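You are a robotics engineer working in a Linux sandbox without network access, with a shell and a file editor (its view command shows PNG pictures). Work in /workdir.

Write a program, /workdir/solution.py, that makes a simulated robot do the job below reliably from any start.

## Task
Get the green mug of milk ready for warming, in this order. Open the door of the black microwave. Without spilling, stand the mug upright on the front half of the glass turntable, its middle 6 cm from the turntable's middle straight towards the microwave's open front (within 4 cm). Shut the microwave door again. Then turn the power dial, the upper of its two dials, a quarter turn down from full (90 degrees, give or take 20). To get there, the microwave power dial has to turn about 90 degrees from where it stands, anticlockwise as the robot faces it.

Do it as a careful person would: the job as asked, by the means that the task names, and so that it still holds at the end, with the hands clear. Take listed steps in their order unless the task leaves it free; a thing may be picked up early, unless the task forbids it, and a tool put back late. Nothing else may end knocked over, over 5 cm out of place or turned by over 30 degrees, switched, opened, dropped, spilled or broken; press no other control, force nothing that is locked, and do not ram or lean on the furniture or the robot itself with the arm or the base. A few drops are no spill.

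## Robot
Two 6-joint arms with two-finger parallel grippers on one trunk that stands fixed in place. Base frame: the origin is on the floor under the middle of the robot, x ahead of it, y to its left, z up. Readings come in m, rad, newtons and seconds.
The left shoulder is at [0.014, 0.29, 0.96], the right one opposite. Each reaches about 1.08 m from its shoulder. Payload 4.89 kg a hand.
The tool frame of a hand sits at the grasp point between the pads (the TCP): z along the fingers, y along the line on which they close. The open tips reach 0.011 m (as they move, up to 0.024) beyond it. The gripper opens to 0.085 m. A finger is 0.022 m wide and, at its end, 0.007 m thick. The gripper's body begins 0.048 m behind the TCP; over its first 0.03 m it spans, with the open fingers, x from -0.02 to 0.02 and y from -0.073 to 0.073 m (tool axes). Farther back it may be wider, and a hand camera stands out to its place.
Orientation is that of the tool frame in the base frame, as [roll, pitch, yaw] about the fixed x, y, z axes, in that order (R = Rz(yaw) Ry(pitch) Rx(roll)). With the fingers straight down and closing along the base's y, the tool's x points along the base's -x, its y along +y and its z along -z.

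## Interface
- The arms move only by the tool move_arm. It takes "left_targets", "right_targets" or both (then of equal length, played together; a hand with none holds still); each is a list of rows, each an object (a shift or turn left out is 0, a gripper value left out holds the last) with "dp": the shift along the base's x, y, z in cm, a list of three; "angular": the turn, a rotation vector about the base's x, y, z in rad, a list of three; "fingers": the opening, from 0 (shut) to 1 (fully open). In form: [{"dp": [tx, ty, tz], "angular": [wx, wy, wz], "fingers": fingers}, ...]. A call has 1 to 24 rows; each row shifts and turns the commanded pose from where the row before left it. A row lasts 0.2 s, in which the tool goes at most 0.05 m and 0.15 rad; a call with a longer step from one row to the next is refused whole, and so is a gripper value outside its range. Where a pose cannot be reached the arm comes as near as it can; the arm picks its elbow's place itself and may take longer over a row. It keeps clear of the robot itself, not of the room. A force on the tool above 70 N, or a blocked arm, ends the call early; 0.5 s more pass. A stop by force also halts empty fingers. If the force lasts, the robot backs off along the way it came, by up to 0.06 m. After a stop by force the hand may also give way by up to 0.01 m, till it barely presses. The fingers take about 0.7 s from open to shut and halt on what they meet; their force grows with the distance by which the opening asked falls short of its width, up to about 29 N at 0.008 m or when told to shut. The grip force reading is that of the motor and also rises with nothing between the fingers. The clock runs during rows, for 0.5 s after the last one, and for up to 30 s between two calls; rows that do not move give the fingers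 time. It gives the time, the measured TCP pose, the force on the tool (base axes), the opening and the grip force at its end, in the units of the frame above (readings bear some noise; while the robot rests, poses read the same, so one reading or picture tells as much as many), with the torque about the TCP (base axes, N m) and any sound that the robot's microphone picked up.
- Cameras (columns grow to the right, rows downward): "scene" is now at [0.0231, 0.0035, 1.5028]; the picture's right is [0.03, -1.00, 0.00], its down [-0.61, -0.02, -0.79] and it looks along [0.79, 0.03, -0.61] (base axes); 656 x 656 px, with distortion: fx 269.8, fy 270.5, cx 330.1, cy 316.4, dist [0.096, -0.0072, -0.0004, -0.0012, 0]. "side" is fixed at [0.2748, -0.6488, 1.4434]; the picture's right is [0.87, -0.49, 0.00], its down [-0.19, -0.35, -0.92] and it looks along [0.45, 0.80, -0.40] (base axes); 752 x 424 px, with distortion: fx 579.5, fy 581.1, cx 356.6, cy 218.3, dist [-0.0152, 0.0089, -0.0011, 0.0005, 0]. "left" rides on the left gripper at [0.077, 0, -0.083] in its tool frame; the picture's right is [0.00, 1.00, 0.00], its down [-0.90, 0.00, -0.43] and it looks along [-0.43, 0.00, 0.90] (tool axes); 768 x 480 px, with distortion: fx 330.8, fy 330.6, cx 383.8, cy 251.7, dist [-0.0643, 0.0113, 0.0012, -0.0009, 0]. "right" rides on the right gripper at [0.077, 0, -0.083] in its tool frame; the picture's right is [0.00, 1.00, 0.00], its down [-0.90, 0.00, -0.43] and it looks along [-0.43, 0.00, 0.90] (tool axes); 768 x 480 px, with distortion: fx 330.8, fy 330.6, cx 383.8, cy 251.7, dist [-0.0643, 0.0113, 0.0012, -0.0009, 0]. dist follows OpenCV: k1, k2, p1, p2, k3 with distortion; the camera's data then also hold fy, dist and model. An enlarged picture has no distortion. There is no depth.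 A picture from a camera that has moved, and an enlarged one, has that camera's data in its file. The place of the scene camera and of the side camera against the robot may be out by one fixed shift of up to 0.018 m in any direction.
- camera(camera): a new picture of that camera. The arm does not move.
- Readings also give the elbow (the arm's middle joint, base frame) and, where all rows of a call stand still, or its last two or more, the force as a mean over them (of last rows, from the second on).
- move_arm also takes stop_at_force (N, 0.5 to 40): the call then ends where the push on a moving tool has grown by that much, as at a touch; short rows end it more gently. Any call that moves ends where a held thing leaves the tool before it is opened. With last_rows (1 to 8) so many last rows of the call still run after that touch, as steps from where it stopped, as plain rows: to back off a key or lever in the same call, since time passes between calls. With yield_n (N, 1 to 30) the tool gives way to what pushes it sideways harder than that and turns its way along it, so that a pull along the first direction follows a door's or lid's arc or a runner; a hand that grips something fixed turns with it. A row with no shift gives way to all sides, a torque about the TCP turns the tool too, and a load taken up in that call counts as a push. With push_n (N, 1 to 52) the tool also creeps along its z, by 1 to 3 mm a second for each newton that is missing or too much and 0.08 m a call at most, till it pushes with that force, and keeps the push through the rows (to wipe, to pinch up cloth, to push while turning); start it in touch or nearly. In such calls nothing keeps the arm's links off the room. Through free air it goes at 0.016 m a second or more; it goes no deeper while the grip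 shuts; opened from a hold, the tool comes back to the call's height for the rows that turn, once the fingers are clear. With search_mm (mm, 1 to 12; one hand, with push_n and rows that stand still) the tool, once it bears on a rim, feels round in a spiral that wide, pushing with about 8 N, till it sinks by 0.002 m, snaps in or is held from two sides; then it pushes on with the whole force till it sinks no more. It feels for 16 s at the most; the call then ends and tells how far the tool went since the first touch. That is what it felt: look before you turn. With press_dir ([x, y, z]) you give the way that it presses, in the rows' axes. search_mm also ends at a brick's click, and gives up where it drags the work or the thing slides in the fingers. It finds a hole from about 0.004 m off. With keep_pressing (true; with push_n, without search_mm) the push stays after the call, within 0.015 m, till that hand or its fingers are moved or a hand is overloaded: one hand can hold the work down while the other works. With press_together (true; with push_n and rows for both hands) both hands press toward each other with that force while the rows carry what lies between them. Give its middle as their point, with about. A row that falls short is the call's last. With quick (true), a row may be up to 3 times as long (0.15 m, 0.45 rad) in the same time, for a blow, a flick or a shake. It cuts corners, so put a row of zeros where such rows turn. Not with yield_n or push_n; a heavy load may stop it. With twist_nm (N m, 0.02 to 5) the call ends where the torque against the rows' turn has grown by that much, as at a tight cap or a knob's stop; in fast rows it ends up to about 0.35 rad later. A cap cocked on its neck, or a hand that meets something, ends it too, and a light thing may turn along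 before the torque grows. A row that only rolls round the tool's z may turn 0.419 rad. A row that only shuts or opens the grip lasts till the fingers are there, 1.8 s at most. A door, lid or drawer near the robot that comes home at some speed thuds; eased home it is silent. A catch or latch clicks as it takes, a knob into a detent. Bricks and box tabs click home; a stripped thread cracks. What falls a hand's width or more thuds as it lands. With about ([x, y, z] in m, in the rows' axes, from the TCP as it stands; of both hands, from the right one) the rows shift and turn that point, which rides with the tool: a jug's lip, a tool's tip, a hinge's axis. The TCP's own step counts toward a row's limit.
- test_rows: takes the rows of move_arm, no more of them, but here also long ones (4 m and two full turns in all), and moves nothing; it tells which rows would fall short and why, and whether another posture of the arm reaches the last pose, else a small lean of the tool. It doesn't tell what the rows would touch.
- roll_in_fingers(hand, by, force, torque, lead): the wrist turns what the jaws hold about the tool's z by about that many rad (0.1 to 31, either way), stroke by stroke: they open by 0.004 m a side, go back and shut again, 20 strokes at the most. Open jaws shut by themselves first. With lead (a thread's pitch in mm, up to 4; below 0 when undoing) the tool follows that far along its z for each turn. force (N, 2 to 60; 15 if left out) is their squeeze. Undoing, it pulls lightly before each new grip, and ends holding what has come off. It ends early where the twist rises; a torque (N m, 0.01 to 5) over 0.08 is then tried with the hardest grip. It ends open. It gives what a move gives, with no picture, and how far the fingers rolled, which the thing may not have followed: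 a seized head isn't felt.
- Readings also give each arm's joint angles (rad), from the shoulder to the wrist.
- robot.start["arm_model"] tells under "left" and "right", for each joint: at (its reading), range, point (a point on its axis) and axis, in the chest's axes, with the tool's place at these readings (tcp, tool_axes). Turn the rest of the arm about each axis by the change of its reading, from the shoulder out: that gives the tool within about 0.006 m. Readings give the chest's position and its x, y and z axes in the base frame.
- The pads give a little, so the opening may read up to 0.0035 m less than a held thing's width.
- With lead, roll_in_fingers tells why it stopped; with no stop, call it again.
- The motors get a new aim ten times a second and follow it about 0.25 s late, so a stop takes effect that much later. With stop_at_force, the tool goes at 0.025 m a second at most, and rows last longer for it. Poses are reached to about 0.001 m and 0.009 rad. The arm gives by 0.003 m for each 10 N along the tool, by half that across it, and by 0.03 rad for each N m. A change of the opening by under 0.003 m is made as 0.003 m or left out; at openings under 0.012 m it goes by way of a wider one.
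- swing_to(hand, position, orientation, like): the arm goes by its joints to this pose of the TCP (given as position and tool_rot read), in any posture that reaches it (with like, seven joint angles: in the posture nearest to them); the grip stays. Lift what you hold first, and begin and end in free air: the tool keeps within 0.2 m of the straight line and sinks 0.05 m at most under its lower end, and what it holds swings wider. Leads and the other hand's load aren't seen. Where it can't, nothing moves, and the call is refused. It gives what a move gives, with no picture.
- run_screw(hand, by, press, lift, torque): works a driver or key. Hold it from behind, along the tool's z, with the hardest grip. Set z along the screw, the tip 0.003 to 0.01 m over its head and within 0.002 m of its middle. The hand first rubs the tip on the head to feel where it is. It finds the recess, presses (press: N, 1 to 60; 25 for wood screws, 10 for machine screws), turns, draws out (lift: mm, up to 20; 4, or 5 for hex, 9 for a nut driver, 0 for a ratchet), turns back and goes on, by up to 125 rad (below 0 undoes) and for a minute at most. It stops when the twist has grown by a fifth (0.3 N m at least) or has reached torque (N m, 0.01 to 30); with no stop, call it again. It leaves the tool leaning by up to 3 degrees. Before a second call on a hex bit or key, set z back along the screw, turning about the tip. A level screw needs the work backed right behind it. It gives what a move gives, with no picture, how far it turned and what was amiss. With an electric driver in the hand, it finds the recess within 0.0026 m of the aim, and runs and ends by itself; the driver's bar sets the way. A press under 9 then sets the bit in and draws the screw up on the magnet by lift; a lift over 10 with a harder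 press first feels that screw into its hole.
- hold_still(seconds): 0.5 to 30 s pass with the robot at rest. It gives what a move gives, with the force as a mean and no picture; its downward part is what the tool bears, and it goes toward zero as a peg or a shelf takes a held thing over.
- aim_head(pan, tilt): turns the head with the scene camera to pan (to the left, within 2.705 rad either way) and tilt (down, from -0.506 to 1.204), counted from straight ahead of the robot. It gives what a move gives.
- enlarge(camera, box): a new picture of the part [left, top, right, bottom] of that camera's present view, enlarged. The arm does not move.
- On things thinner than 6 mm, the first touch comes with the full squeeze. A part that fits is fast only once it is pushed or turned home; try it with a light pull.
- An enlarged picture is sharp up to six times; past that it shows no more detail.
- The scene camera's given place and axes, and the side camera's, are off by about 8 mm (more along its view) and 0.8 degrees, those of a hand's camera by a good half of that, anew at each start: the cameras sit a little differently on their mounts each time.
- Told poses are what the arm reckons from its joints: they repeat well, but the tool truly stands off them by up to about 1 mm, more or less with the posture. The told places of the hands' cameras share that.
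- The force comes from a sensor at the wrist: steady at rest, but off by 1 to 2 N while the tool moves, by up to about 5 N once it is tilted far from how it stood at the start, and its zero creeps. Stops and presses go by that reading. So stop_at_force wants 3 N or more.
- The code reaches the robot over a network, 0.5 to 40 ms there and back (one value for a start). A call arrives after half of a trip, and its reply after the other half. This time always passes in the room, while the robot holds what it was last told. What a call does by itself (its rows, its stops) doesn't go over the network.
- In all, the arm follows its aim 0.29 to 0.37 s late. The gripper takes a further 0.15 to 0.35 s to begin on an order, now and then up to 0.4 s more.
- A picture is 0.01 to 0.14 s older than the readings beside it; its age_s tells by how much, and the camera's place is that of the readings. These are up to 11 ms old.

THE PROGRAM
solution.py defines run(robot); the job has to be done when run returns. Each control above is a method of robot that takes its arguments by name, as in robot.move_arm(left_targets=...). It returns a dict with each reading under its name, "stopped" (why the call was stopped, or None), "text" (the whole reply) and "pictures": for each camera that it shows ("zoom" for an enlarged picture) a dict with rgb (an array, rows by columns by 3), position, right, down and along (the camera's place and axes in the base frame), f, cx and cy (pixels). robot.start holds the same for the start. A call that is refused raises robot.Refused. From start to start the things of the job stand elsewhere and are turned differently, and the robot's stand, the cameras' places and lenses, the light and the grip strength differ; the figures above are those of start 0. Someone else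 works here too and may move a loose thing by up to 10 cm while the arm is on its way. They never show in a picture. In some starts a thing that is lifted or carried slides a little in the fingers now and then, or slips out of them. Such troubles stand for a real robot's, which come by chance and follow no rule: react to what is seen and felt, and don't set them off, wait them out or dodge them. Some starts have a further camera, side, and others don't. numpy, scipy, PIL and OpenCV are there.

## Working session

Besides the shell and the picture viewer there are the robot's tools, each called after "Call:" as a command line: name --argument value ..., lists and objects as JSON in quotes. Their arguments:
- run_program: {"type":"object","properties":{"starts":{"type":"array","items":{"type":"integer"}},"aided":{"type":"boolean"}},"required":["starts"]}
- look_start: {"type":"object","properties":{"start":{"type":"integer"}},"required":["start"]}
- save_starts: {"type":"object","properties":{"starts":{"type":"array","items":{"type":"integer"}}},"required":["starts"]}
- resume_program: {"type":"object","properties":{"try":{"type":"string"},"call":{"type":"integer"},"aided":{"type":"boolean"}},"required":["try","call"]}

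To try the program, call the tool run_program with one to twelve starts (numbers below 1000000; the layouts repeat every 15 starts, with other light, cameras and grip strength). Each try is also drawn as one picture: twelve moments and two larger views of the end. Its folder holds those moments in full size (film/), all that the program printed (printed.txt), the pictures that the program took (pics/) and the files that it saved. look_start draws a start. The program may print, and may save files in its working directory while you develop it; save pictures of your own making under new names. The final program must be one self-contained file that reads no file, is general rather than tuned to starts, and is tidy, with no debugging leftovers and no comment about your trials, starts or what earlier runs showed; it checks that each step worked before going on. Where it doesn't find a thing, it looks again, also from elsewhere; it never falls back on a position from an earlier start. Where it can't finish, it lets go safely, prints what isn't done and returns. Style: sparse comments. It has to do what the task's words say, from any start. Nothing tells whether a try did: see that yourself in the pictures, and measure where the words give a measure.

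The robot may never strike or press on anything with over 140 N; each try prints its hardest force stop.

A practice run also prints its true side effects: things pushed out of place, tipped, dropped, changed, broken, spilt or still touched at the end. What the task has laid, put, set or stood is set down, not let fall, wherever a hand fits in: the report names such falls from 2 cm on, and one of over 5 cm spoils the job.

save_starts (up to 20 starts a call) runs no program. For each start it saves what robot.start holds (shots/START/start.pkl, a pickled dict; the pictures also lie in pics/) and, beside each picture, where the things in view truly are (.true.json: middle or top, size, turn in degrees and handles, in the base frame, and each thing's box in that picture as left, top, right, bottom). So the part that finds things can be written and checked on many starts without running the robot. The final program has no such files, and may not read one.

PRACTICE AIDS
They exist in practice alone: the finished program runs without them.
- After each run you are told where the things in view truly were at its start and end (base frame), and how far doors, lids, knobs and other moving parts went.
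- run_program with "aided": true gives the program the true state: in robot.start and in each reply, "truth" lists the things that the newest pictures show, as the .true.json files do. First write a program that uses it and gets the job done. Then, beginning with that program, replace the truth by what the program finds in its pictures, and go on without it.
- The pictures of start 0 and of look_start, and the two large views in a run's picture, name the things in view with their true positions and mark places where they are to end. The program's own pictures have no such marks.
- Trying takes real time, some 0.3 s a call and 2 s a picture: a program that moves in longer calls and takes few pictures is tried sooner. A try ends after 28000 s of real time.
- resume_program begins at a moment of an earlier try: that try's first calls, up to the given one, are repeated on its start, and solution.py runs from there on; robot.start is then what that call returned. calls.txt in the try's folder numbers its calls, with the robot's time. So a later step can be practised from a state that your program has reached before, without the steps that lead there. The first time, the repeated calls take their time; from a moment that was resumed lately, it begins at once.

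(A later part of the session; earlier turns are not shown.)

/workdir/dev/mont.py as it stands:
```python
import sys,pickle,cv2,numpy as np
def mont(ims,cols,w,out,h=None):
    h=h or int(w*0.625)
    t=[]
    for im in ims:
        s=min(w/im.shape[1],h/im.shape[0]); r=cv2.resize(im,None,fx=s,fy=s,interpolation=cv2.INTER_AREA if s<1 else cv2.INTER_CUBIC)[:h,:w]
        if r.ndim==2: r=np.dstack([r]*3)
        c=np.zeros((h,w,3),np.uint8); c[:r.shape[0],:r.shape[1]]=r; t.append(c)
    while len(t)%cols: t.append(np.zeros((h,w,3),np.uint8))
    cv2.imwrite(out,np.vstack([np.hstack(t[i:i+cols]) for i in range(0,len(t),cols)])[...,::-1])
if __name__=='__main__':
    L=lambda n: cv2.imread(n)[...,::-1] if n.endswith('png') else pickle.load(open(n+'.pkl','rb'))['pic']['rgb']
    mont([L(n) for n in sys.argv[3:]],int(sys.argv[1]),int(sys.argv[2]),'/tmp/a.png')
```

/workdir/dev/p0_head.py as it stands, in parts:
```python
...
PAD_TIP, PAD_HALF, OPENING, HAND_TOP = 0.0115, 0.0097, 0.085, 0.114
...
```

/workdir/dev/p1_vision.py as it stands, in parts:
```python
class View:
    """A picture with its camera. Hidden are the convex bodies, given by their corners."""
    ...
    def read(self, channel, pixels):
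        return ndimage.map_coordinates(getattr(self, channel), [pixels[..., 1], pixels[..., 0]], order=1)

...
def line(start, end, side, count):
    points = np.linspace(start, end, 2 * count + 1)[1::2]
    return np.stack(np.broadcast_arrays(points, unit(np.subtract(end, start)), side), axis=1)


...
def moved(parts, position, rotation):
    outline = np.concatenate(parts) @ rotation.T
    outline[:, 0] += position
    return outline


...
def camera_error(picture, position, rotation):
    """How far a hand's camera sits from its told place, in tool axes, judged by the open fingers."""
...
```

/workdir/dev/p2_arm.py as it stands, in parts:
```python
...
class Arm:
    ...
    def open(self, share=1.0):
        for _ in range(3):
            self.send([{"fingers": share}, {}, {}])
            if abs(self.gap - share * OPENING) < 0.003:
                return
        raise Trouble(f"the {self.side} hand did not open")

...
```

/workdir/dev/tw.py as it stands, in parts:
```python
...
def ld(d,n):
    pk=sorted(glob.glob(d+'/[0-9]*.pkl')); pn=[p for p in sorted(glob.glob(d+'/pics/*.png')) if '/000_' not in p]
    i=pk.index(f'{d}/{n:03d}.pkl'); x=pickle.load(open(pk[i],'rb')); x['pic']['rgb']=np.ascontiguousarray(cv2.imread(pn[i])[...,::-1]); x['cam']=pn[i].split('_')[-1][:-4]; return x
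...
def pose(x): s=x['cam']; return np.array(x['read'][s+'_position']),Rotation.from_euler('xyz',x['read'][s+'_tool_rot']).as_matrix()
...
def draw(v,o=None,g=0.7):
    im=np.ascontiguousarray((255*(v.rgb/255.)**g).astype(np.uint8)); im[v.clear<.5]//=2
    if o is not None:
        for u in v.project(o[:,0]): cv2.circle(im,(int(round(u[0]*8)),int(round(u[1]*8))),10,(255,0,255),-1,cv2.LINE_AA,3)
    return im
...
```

Call:
run_program --starts '[22,23,24,25,26,27,28,29,32,34,35,36]'

```text
start 22: the program ran to its end; ended at 216 s after 128 calls; force stops 0; side effects: none; picture: runs/007_start22/film.png
truly, at the start (base frame, m): microwave door middle [0.838, -0.044, 0.991], turned to 0.0 degrees (shut 0.0, open 100.0); mug middle [0.817, 0.301, 0.957], turned -107.0 degrees; microwave plate top [1.004, -0.052, 0.902], turned -90.0 degrees; microwave power dial middle [0.81, -0.273, 1.044], turned to 180.0 degrees (shut 0.0, open 180.0); microwave timer dial middle [0.81, -0.273, 0.947], turned to 0.0 degrees (shut 0.0, open 300.0)
truly, at the end (base frame, m): microwave door middle [0.838, -0.044, 0.991], turned to 0.0 degrees (shut 0.0, open 100.0); mug middle [0.948, -0.054, 0.949], turned 0.0 degrees; microwave plate top [1.004, -0.052, 0.902], turned -90.0 degrees; microwave power dial middle [0.81, -0.273, 1.044], turned to 89.7 degrees (shut 0.0, open 180.0); microwave timer dial middle [0.81, -0.273, 0.947], turned to 0.0 degrees (shut 0.0, open 300.0); microwave turntable middle [1.004, -0.052, 0.898], turned to -0.0 degrees (shut 0.0, open 90.0)
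truly, parts that move: microwave door turns from 0 (shut) to 100 (open) degrees: 0 at the start, 0 to 89.6 on the way, 0 at the end; microwave power dial turns from 0 (shut) to 180 (open) degrees: 180 at the start, 89.7 to 180 on the way, 89.7 at the end; microwave timer dial turns from 0 (shut) to 300 (open) degrees: 0 at the start, 0 to 0 on the way, 0 at the end; microwave turntable turns from 0 (shut) to 90 (open) degrees: 0 at the start, 0 to 0 on the way, -0 at the end; kettle switch turns from 0 (shut) to 14 (open) degrees: 0 at the start, 0 to 0 on the way, 0 at the end; kettle lid turns from 0 (shut) to 82 (open) degrees: -0 at the start, -0 to -0 on the way, -0 at the end
The mug is in the microwave, the door is shut and the power is turned down.

start 23: the program ran to its end; ended at 217 s after 126 calls; force stops 0; side effects: none; picture: runs/007_start23/film.png
truly, at the start (base frame, m): microwave door middle [0.838, -0.044, 0.991], turned to 0.0 degrees (shut 0.0, open 100.0); mug middle [0.808, 0.359, 0.957], turned 4.0 degrees; microwave power dial middle [0.81, -0.273, 1.044], turned to 180.0 degrees (shut 0.0, open 180.0); microwave timer dial middle [0.81, -0.273, 0.947], turned to 0.0 degrees (shut 0.0, open 300.0)
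truly, at the end (base frame, m): microwave door middle [0.838, -0.044, 0.991], turned to -0.0 degrees (shut 0.0, open 100.0); mug middle [0.945, -0.054, 0.949], turned 0.0 degrees; microwave plate top [1.004, -0.052, 0.902], turned -90.0 degrees; microwave power dial middle [0.81, -0.273, 1.044], turned to 90.0 degrees (shut 0.0, open 180.0); microwave timer dial middle [0.81, -0.273, 0.947], turned to 0.0 degrees (shut 0.0, open 300.0); microwave turntable middle [1.004, -0.052, 0.898], turned to 0.0 degrees (shut 0.0, open 90.0)
truly, parts that move: microwave door turns from 0 (shut) to 100 (open) degrees: 0 at the start, 0 to 89.9 on the way, -0 at the end; microwave power dial turns from 0 (shut) to 180 (open) degrees: 180 at the start, 90 to 180 on the way, 90 at the end; microwave timer dial turns from 0 (shut) to 300 (open) degrees: 0 at the start, 0 to 0 on the way, 0 at the end; microwave turntable turns from 0 (shut) to 90 (open) degrees: 0 at the start, 0 to 0 on the way, 0 at the end; kettle switch turns from 0 (shut) to 14 (open) degrees: 0 at the start, 0 to 0 on the way, 0 at the end; kettle lid turns from 0 (shut) to 82 (open) degrees: -0 at the start, -0 to -0 on the way, -0 at the end
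The mug is in the microwave, the door is shut and the power is turned down.

start 24: the program ran to its end; ended at 216 s after 126 calls; force stops 0; side effects: none; picture: runs/007_start24/film.png
truly, at the start (base frame, m): microwave door middle [0.838, -0.044, 0.991], turned to 0.0 degrees (shut 0.0, open 100.0); mug middle [0.838, 0.44, 0.957], turned 93.0 degrees; microwave plate top [1.004, -0.052, 0.902], turned -90.0 degrees; microwave power dial middle [0.81, -0.273, 1.044], turned to 180.0 degrees (shut 0.0, open 180.0); microwave timer dial middle [0.81, -0.273, 0.947], turned to 0.0 degrees (shut 0.0, open 300.0)
truly, at the end (base frame, m): microwave door middle [0.838, -0.044, 0.991], turned to -0.0 degrees (shut 0.0, open 100.0); mug middle [0.945, -0.055, 0.949], turned 1.0 degrees; microwave plate top [1.004, -0.052, 0.902], turned -90.0 degrees; microwave power dial middle [0.81, -0.273, 1.044], turned to 89.9 degrees (shut 0.0, open 180.0); microwave timer dial middle [0.81, -0.273, 0.947], turned to 0.0 degrees (shut 0.0, open 300.0); microwave turntable middle [1.004, -0.052, 0.898], turned to -0.2 degrees (shut 0.0, open 90.0)
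truly, parts that move: microwave door turns from 0 (shut) to 100 (open) degrees: 0 at the start, 0 to 89.9 on the way, -0 at the end; microwave power dial turns from 0 (shut) to 180 (open) degrees: 180 at the start, 89.9 to 180 on the way, 89.9 at the end; microwave timer dial turns from 0 (shut) to 300 (open) degrees: 0 at the start, 0 to 0 on the way, 0 at the end; microwave turntable turns from 0 (shut) to 90 (open) degrees: 0 at the start, -0.2 to 0 on the way, -0.2 at the end; kettle lid turns from 0 (shut) to 82 (open) degrees: -0 at the start, -0 to -0 on the way, -0 at the end; kettle switch turns from 0 (shut) to 14 (open) degrees: 0 at the start, 0 to 0 on the way, 0 at the end
The mug is in the microwave, the door is shut and the power is turned down.

start 25: the program ran to its end; ended at 235 s after 135 calls; force stops 0; side effects: none; picture: runs/007_start25/film.png
truly, at the start (base frame, m): microwave door middle [0.788, 0.006, 0.991], turned to 0.0 degrees (shut 0.0, open 100.0); mug middle [0.8, 0.408, 0.957], turned 178.0 degrees; microwave power dial middle [0.761, -0.223, 1.044], turned to 180.0 degrees (shut 0.0, open 180.0); microwave timer dial middle [0.761, -0.223, 0.947], turned to 0.0 degrees (shut 0.0, open 300.0)
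truly, at the end (base frame, m): microwave door middle [0.788, 0.006, 0.991], turned to 0.0 degrees (shut 0.0, open 100.0); mug middle [0.895, 0.001, 0.949], turned 2.0 degrees; microwave plate top [0.954, -0.002, 0.902], turned -90.0 degrees; microwave power dial middle [0.761, -0.223, 1.044], turned to 90.2 degrees (shut 0.0, open 180.0); microwave timer dial middle [0.761, -0.223, 0.947], turned to 0.0 degrees (shut 0.0, open 300.0); microwave turntable middle [0.954, -0.002, 0.898], turned to 0.0 degrees (shut 0.0, open 90.0)
truly, parts that move: microwave door turns from 0 (shut) to 100 (open) degrees: 0 at the start, 0 to 89.9 on the way, 0 at the end; microwave power dial turns from 0 (shut) to 180 (open) degrees: 180 at the start, 90.2 to 180 on the way, 90.2 at the end; microwave timer dial turns from 0 (shut) to 300 (open) degrees: 0 at the start, 0 to 0 on the way, 0 at the end; microwave turntable turns from 0 (shut) to 90 (open) degrees: 0 at the start, 0 to 0.1 on the way, 0 at the end; kettle lid turns from 0 (shut) to 82 (open) degrees: -0 at the start, -0 to -0 on the way, -0 at the end; kettle switch turns from 0 (shut) to 14 (open) degrees: 0 at the start, 0 to 0 on the way, 0 at the end
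Could not pick up the mug: the mug is not where it was seen.
The mug is in the microwave, the door is shut and the power is turned down.

start 26: the program ran to its end; ended at 212 s after 125 calls; force stops 0; side effects: none; picture: runs/007_start26/film.png
truly, at the start (base frame, m): microwave door middle [0.688, 0.006, 0.991], turned to 0.0 degrees (shut 0.0, open 100.0); mug middle [0.673, 0.414, 0.957], turned -167.0 degrees; microwave power dial middle [0.66, -0.223, 1.044], turned to 180.0 degrees (shut 0.0, open 180.0); microwave timer dial middle [0.66, -0.223, 0.947], turned to 0.0 degrees (shut 0.0, open 300.0); kettle switch middle [0.811, 0.411, 0.948], turned to 0.0 degrees (shut 0.0, open 14.0)
truly, at the end (base frame, m): microwave door middle [0.688, 0.006, 0.991], turned to -0.0 degrees (shut 0.0, open 100.0); mug middle [0.798, -0.006, 0.949], turned 0.0 degrees; microwave plate top [0.854, -0.002, 0.902], turned -90.0 degrees; microwave power dial middle [0.66, -0.223, 1.044], turned to 90.1 degrees (shut 0.0, open 180.0); microwave timer dial middle [0.66, -0.223, 0.947], turned to 0.0 degrees (shut 0.0, open 300.0); microwave turntable middle [0.854, -0.002, 0.898], turned to -0.0 degrees (shut 0.0, open 90.0)
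truly, parts that move: microwave door turns from 0 (shut) to 100 (open) degrees: 0 at the start, 0 to 90 on the way, -0 at the end; microwave power dial turns from 0 (shut) to 180 (open) degrees: 180 at the start, 90.1 to 180 on the way, 90.1 at the end; microwave timer dial turns from 0 (shut) to 300 (open) degrees: 0 at the start, 0 to 0 on the way, 0 at the end; kettle switch turns from 0 (shut) to 14 (open) degrees: 0 at the start, 0 to 0 on the way, 0 at the end; microwave turntable turns from 0 (shut) to 90 (open) degrees: 0 at the start, 0 to 0 on the way, -0 at the end; kettle lid turns from 0 (shut) to 82 (open) degrees: -0 at the start, -0 to -0 on the way, -0 at the end
The mug is in the microwave, the door is shut and the power is turned down.

start 27: the program ran to its end; ended at 216 s after 128 calls; force stops 0; side effects: none; picture: runs/007_start27/film.png
truly, at the start (base frame, m): microwave door middle [0.888, 0.006, 0.991], turned to 0.0 degrees (shut 0.0, open 100.0); mug middle [0.784, 0.452, 0.957], turned -79.0 degrees; microwave power dial middle [0.861, -0.223, 1.044], turned to 180.0 degrees (shut 0.0, open 180.0)
truly, at the end (base frame, m): microwave door middle [0.888, 0.006, 0.991], turned to 0.0 degrees (shut 0.0, open 100.0); mug middle [0.997, 0.0, 0.949], turned -1.0 degrees; microwave plate top [1.054, -0.002, 0.902], turned -90.0 degrees; microwave power dial middle [0.861, -0.223, 1.044], turned to 90.1 degrees (shut 0.0, open 180.0); microwave timer dial middle [0.861, -0.223, 0.947], turned to 0.0 degrees (shut 0.0, open 300.0); microwave turntable middle [1.054, -0.002, 0.898], turned to -0.0 degrees (shut 0.0, open 90.0)
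truly, parts that move: microwave door turns from 0 (shut) to 100 (open) degrees: 0 at the start, 0 to 90.5 on the way, 0 at the end; microwave power dial turns from 0 (shut) to 180 (open) degrees: 180 at the start, 90.1 to 180 on the way, 90.1 at the end; microwave timer dial turns from 0 (shut) to 300 (open) degrees: 0 at the start, 0 to 0 on the way, 0 at the end; microwave turntable turns from 0 (shut) to 90 (open) degrees: 0 at the start, 0 to 0 on the way, -0 at the end; kettle switch turns from 0 (shut) to 14 (open) degrees: 0 at the start, 0 to 0 on the way, 0 at the end; kettle lid turns from 0 (shut) to 82 (open) degrees: -0 at the start, -0 to -0 on the way, -0 at the end
The mug is in the microwave, the door is shut and the power is turned down.

start 28: the program ran to its end; ended at 224 s after 128 calls; force stops 0; side effects: none; picture: runs/007_start28/film.png
truly, at the start (base frame, m): microwave door middle [0.838, -0.044, 0.991], turned to 0.0 degrees (shut 0.0, open 100.0); mug middle [0.864, 0.34, 0.957], turned -11.0 degrees; microwave power dial middle [0.81, -0.273, 1.044], turned to 180.0 degrees (shut 0.0, open 180.0); microwave timer dial middle [0.81, -0.273, 0.947], turned to 0.0 degrees (shut 0.0, open 300.0)
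truly, at the end (base frame, m): microwave door middle [0.838, -0.044, 0.991], turned to -0.0 degrees (shut 0.0, open 100.0); mug middle [0.945, -0.056, 0.949], turned -2.0 degrees; microwave plate top [1.004, -0.052, 0.902], turned -90.0 degrees; microwave power dial middle [0.81, -0.273, 1.044], turned to 90.2 degrees (shut 0.0, open 180.0); microwave timer dial middle [0.81, -0.273, 0.947], turned to 0.0 degrees (shut 0.0, open 300.0); microwave turntable middle [1.004, -0.052, 0.898], turned to -0.0 degrees (shut 0.0, open 90.0)
truly, parts that move: microwave door turns from 0 (shut) to 100 (open) degrees: 0 at the start, 0 to 89.8 on the way, -0 at the end; microwave power dial turns from 0 (shut) to 180 (open) degrees: 180 at the start, 90.2 to 180 on the way, 90.2 at the end; microwave timer dial turns from 0 (shut) to 300 (open) degrees: 0 at the start, 0 to 0 on the way, 0 at the end; microwave turntable turns from 0 (shut) to 90 (open) degrees: 0 at the start, 0 to 0 on the way, -0 at the end; kettle lid turns from 0 (shut) to 82 (open) degrees: -0 at the start, -0 to -0 on the way, -0 at the end; kettle switch turns from 0 (shut) to 14 (open) degrees: 0 at the start, 0 to 0 on the way, 0 at the end
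The mug is in the microwave, the door is shut and the power is turned down.

start 29: the program ran to its end; ended at 214 s after 126 calls; force stops 0; side effects: none; picture: runs/007_start29/film.png
truly, at the start (base frame, m): microwave door middle [0.788, 0.006, 0.991], turned to 0.0 degrees (shut 0.0, open 100.0); mug middle [0.772, 0.423, 0.957], turned 82.0 degrees; microwave plate top [0.954, -0.002, 0.902], turned -90.0 degrees; microwave power dial middle [0.76, -0.223, 1.044], turned to 180.0 degrees (shut 0.0, open 180.0); microwave timer dial middle [0.76, -0.223, 0.947], turned to 0.0 degrees (shut 0.0, open 300.0)
truly, at the end (base frame, m): microwave door middle [0.788, 0.006, 0.991], turned to -0.0 degrees (shut 0.0, open 100.0); mug middle [0.897, -0.002, 0.949], turned 1.0 degrees; microwave plate top [0.954, -0.002, 0.902], turned -90.0 degrees; microwave power dial middle [0.76, -0.223, 1.044], turned to 89.7 degrees (shut 0.0, open 180.0); microwave timer dial middle [0.76, -0.223, 0.947], turned to 0.0 degrees (shut 0.0, open 300.0); microwave turntable middle [0.954, -0.002, 0.898], turned to -0.1 degrees (shut 0.0, open 90.0)
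truly, parts that move: microwave door turns from 0 (shut) to 100 (open) degrees: 0 at the start, 0 to 90 on the way, -0 at the end; microwave power dial turns from 0 (shut) to 180 (open) degrees: 180 at the start, 89.7 to 180 on the way, 89.7 at the end; microwave timer dial turns from 0 (shut) to 300 (open) degrees: 0 at the start, 0 to 0 on the way, 0 at the end; microwave turntable turns from 0 (shut) to 90 (open) degrees: 0 at the start, -0.1 to 0 on the way, -0.1 at the end; kettle lid turns from 0 (shut) to 82 (open) degrees: -0 at the start, -0 to -0 on the way, -0 at the end; kettle switch turns from 0 (shut) to 14 (open) degrees: 0 at the start, 0 to 0 on the way, 0 at the end
The mug is in the microwave, the door is shut and the power is turned down.

start 32: the program ran to its end; ended at 216 s after 128 calls; force stops 0; side effects: none; picture: runs/007_start32/film.png
truly, at the start (base frame, m): microwave door middle [0.838, -0.044, 0.991], turned to 0.0 degrees (shut 0.0, open 100.0); mug middle [0.841, 0.386, 0.957], turned -15.0 degrees; microwave power dial middle [0.81, -0.273, 1.044], turned to 180.0 degrees (shut 0.0, open 180.0); microwave timer dial middle [0.81, -0.273, 0.947], turned to 0.0 degrees (shut 0.0, open 300.0)
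truly, at the end (base frame, m): microwave door middle [0.838, -0.044, 0.991], turned to 0.0 degrees (shut 0.0, open 100.0); mug middle [0.947, -0.057, 0.949], turned -3.0 degrees; microwave plate top [1.004, -0.052, 0.902], turned -90.0 degrees; microwave power dial middle [0.81, -0.273, 1.044], turned to 89.8 degrees (shut 0.0, open 180.0); microwave timer dial middle [0.81, -0.273, 0.947], turned to 0.0 degrees (shut 0.0, open 300.0); microwave turntable middle [1.004, -0.052, 0.898], turned to -0.0 degrees (shut 0.0, open 90.0)
truly, parts that move: microwave door turns from 0 (shut) to 100 (open) degrees: 0 at the start, 0 to 89.8 on the way, 0 at the end; microwave power dial turns from 0 (shut) to 180 (open) degrees: 180 at the start, 89.8 to 180 on the way, 89.8 at the end; microwave timer dial turns from 0 (shut) to 300 (open) degrees: 0 at the start, 0 to 0 on the way, 0 at the end; microwave turntable turns from 0 (shut) to 90 (open) degrees: 0 at the start, 0 to 0 on the way, -0 at the end; kettle lid turns from 0 (shut) to 82 (open) degrees: -0 at the start, -0 to -0 on the way, -0 at the end; kettle switch turns from 0 (shut) to 14 (open) degrees: 0 at the start, 0 to 0 on the way, 0 at the end
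The mug is in the microwave, the door is shut and the power is turned down.

start 34: the program ran to its end; ended at 8 s after 6 calls; force stops 0; side effects: none; picture: runs/007_start34/film.png
truly, at the start (base frame, m): microwave door middle [0.838, -0.044, 0.991], turned to 0.0 degrees (shut 0.0, open 100.0); mug middle [0.771, 0.374, 0.957], turned -11.0 degrees; microwave plate top [1.004, -0.052, 0.902], turned -90.0 degrees; microwave power dial middle [0.81, -0.273, 1.044], turned to 180.0 degrees (shut 0.0, open 180.0); microwave timer dial middle [0.81, -0.273, 0.947], turned to 0.0 degrees (shut 0.0, open 300.0)
truly, at the end (base frame, m): microwave door middle [0.838, -0.044, 0.991], turned to 0.0 degrees (shut 0.0, open 100.0); mug middle [0.771, 0.374, 0.957], turned -11.0 degrees; microwave power dial middle [0.81, -0.273, 1.044], turned to 180.0 degrees (shut 0.0, open 180.0); microwave timer dial middle [0.81, -0.273, 0.947], turned to 0.0 degrees (shut 0.0, open 300.0)
truly, parts that move: microwave door turns from 0 (shut) to 100 (open) degrees: 0 at the start, 0 to 0 on the way, 0 at the end; microwave power dial turns from 0 (shut) to 180 (open) degrees: 180 at the start, 180 to 180 on the way, 180 at the end; microwave timer dial turns from 0 (shut) to 300 (open) degrees: 0 at the start, 0 to 0 on the way, 0 at the end
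Could not find the microwave: the left camera does not show the fingers.
Not done: find the microwave, measure its place, pick up the mug, carry it past the door, open the door, find the turntable, stand the mug on it, shut the door, turn the power dial

start 35: the program ran to its end; ended at 217 s after 126 calls; force stops 0; side effects: none; picture: runs/007_start35/film.png
truly, at the start (base frame, m): microwave door middle [0.838, -0.044, 0.991], turned to 0.0 degrees (shut 0.0, open 100.0); mug middle [0.792, 0.253, 0.957], turned -88.0 degrees; microwave power dial middle [0.81, -0.273, 1.044], turned to 180.0 degrees (shut 0.0, open 180.0); microwave timer dial middle [0.81, -0.273, 0.947], turned to 0.0 degrees (shut 0.0, open 300.0)
truly, at the end (base frame, m): microwave door middle [0.838, -0.044, 0.991], turned to -0.0 degrees (shut 0.0, open 100.0); mug middle [0.945, -0.056, 0.949], turned -4.0 degrees; microwave plate top [1.004, -0.052, 0.902], turned -90.0 degrees; microwave power dial middle [0.81, -0.273, 1.044], turned to 90.1 degrees (shut 0.0, open 180.0); microwave timer dial middle [0.81, -0.273, 0.947], turned to 0.0 degrees (shut 0.0, open 300.0); microwave turntable middle [1.004, -0.052, 0.898], turned to 0.0 degrees (shut 0.0, open 90.0)
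truly, parts that move: microwave door turns from 0 (shut) to 100 (open) degrees: 0 at the start, 0 to 90.1 on the way, -0 at the end; microwave power dial turns from 0 (shut) to 180 (open) degrees: 180 at the start, 90.1 to 180 on the way, 90.1 at the end; microwave timer dial turns from 0 (shut) to 300 (open) degrees: 0 at the start, 0 to 0 on the way, 0 at the end; microwave turntable turns from 0 (shut) to 90 (open) degrees: 0 at the start, 0 to 0 on the way, 0 at the end; kettle switch turns from 0 (shut) to 14 (open) degrees: 0 at the start, 0 to 0 on the way, 0 at the end; kettle lid turns from 0 (shut) to 82 (open) degrees: -0 at the start, -0 to -0 on the way, -0 at the end
The mug is in the microwave, the door is shut and the power is turned down.

start 36: the program ran to its end; ended at 220 s after 128 calls; force stops 0; side effects: none; picture: runs/007_start36/film.png
truly, at the start (base frame, m): microwave door middle [0.888, 0.006, 0.991], turned to 0.0 degrees (shut 0.0, open 100.0); mug middle [0.846, 0.379, 0.957], turned 18.0 degrees; microwave plate top [1.054, -0.002, 0.902], turned -90.0 degrees; microwave power dial middle [0.86, -0.223, 1.044], turned to 180.0 degrees (shut 0.0, open 180.0)
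truly, at the end (base frame, m): microwave door middle [0.888, 0.006, 0.991], turned to -0.0 degrees (shut 0.0, open 100.0); mug middle [0.997, -0.002, 0.949], turned 1.0 degrees; microwave plate top [1.054, -0.002, 0.902], turned -90.0 degrees; microwave power dial middle [0.86, -0.223, 1.044], turned to 90.2 degrees (shut 0.0, open 180.0); microwave timer dial middle [0.86, -0.223, 0.947], turned to 0.0 degrees (shut 0.0, open 300.0); microwave turntable middle [1.054, -0.002, 0.898], turned to 0.0 degrees (shut 0.0, open 90.0)
truly, parts that move: microwave door turns from 0 (shut) to 100 (open) degrees: 0 at the start, 0 to 89.5 on the way, -0 at the end; microwave power dial turns from 0 (shut) to 180 (open) degrees: 180 at the start, 90.2 to 180 on the way, 90.2 at the end; microwave timer dial turns from 0 (shut) to 300 (open) degrees: 0 at the start, 0 to 0 on the way, 0 at the end; microwave turntable turns from 0 (shut) to 90 (open) degrees: 0 at the start, 0 to 0 on the way, 0 at the end; kettle switch turns from 0 (shut) to 14 (open) degrees: 0 at the start, 0 to 0 on the way, 0 at the end; kettle lid turns from 0 (shut) to 82 (open) degrees: -0 at the start, -0 to -0 on the way, -0 at the end
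The mug is in the microwave, the door is shut and the power is turned down.
```

```bash
cd /workdir; python3 dev/summ.py runs/007*; grep camera_error runs/007_start34/log.txt; cat > /tmp/t.py <<'E'
exec(open('/workdir/dev/tw.py').read())
ims=[]
for d,ns in (('/workdir/runs/007_start34',(2,4,6)),('/workdir/runs/007_start35',(2,))):
  for n in ns:
    x=ld(d,n); p,R=pose(x); e,m=camera_error(x['pic'],p,R); v=View(x['pic'],R@e); v.rgb=x['pic']['rgb']
    parts=[]
    for sign in (-1, 1):
        y = sign * OPENING / 2
        parts += [line([PAD_HALF, y + sign * 0.001, PAD_TIP], [PAD_HALF, y + sign * 0.006, PAD_TIP], Z, 8),
                  line([0.008, y, PAD_TIP], [-0.008, y, PAD_TIP], Z, 12),
                  line([-PAD_HALF, y, 0.007], [-PAD_HALF, y, -0.02], -X, 12)]
    ims.append(draw(v,moved(parts,p,R)))
mont(ims,2,768,'/tmp/a.png')
E
python3 /tmp/t.py
```

```text
007_start22 camera:100,100 oven:97,75 door:97,97,95 mug:84,73,63,92,97,74,85,74 counte:53 held_m:100,100,100,92,92 plate:100 dial:93,86
   hang 46/1 46/1 46/1 46/1 47/2 | F fetch5 park_2 open_5 load_6 shut_14 turn_6
007_start23 camera:100,100 oven:97,73 door:97,80,97 mug:89,73,61,92,93,75,88,70 counte:42 held_m:100,100,100,100,96 plate:100 dial:93,84
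   hang 47/1 45/1 45/1 45/1 45/1 | F fetch7 park_8 open_8 load_8 shut_17 turn_5
007_start24 camera:100,100 oven:97,78 door:95,92,95 mug:83,68,60,81,84,75,87,80 counte:55 held_m:100,100,100,94,92 plate:100 dial:93,84
   hang 45/1 46/2 46/2 46/1 47/2 | F fetch12 park_12 open_11 load_11 shut_15 turn_9
007_start25 camera:100,100 oven:97,76 door:95,70,95 mug:88,74,70,74,67,83,76,74,92,73 counte:50 held_m:100,96,90,94,86 plate:97 dial:93,86
   hang 46/1 46/1 46/1 46/1 47/2 | F fetch8 park_10 open_19 load_10 shut_12 turn_7
    #30 Could not pick up the mug: the mug is not where it was seen.
007_start26 camera:100,93 oven:97,72 door:95,77,95 mug:92,76,71,84,53,78,85,78 counte:44 held_m:98,98,100,100,96 plate:100 dial:93,86
   hang 46/2 46/2 50/0 57/1 57/1 | F fetch5 park_3 open_4 load_4 shut_10 turn_10
007_start27 camera:100,100 oven:99,78 door:100,80,100 mug:87,71,60,90,100,78,87,73 counte:38 held_m:98,98,100,90,94 plate:73 dial:93,86
   hang 46/1 46/1 47/1 46/1 47/1 | F fetch10 park_6 open_8 load_10 shut_17 turn_10
007_start28 camera:100,100 oven:97,62 door:100,87,100 mug:85,74,78,100,100,76,88,69 counte:54 held_m:98,100,100,90,92 plate:100 dial:93,88
   hang 47/1 45/1 46/1 46/1 46/2 | F fetch7 park_7 open_7 load_6 shut_23 turn_10
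007_start29 camera:100,100 oven:96,73 door:100,77,100 mug:92,69,65,91,100,76,92,83 counte:54 held_m:86,100,100,98,88 plate:91 dial:93,86
   hang 46/1 46/1 46/1 47/0 47/1 | F fetch5 park_5 open_9 load_4 shut_8 turn_5
007_start32 camera:100,100 oven:98,70 door:97,90,97 mug:82,71,63,89,95,72,91,73 counte:46 held_m:98,100,100,90,90 plate:100 dial:93,86
   hang 46/1 46/1 46/1 46/1 47/1 | F fetch8 park_8 open_8 load_8 shut_23 turn_5
007_start34 camera:71,75,75
   hang  | F
    #6 Could not find the microwave: the left camera does not show the fingers.
    #6 Not done: find the microwave, measure its place, pick up the mug, carry it past the door, open the door, find the turntable, stand the mug on it, shut the door, turn the power dial
007_start35 camera:100,100 oven:98,66 door:97,87,97 mug:74,69,68,96,97,75,89,67 counte:44 held_m:100,100,100,100,94 plate:100 dial:93,88
   hang 45/1 46/1 46/1 46/1 47/1 | F fetch6 park_4 open_4 load_6 shut_17 turn_8
007_start36 camera:95,100 oven:97,69 door:97,70,97 mug:85,77,76,94,90,75,84,75 counte:54 held_m:98,100,100,94,94 plate:100 dial:93,88
   hang 46/2 47/2 47/2 47/1 47/2 | F fetch7 park_5 open_10 load_4 shut_16 turn_9
      camera_error (array([ 0.    , -0.0004,  0.0044]), np.float64(0.71875)) 0.2s
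      camera_error (array([ 0.0001, -0.0003,  0.0048]), np.float64(0.75)) 0.2s
      camera_error (array([ 0.0011, -0.0009,  0.0035]), np.float64(0.75)) 0.2s
```

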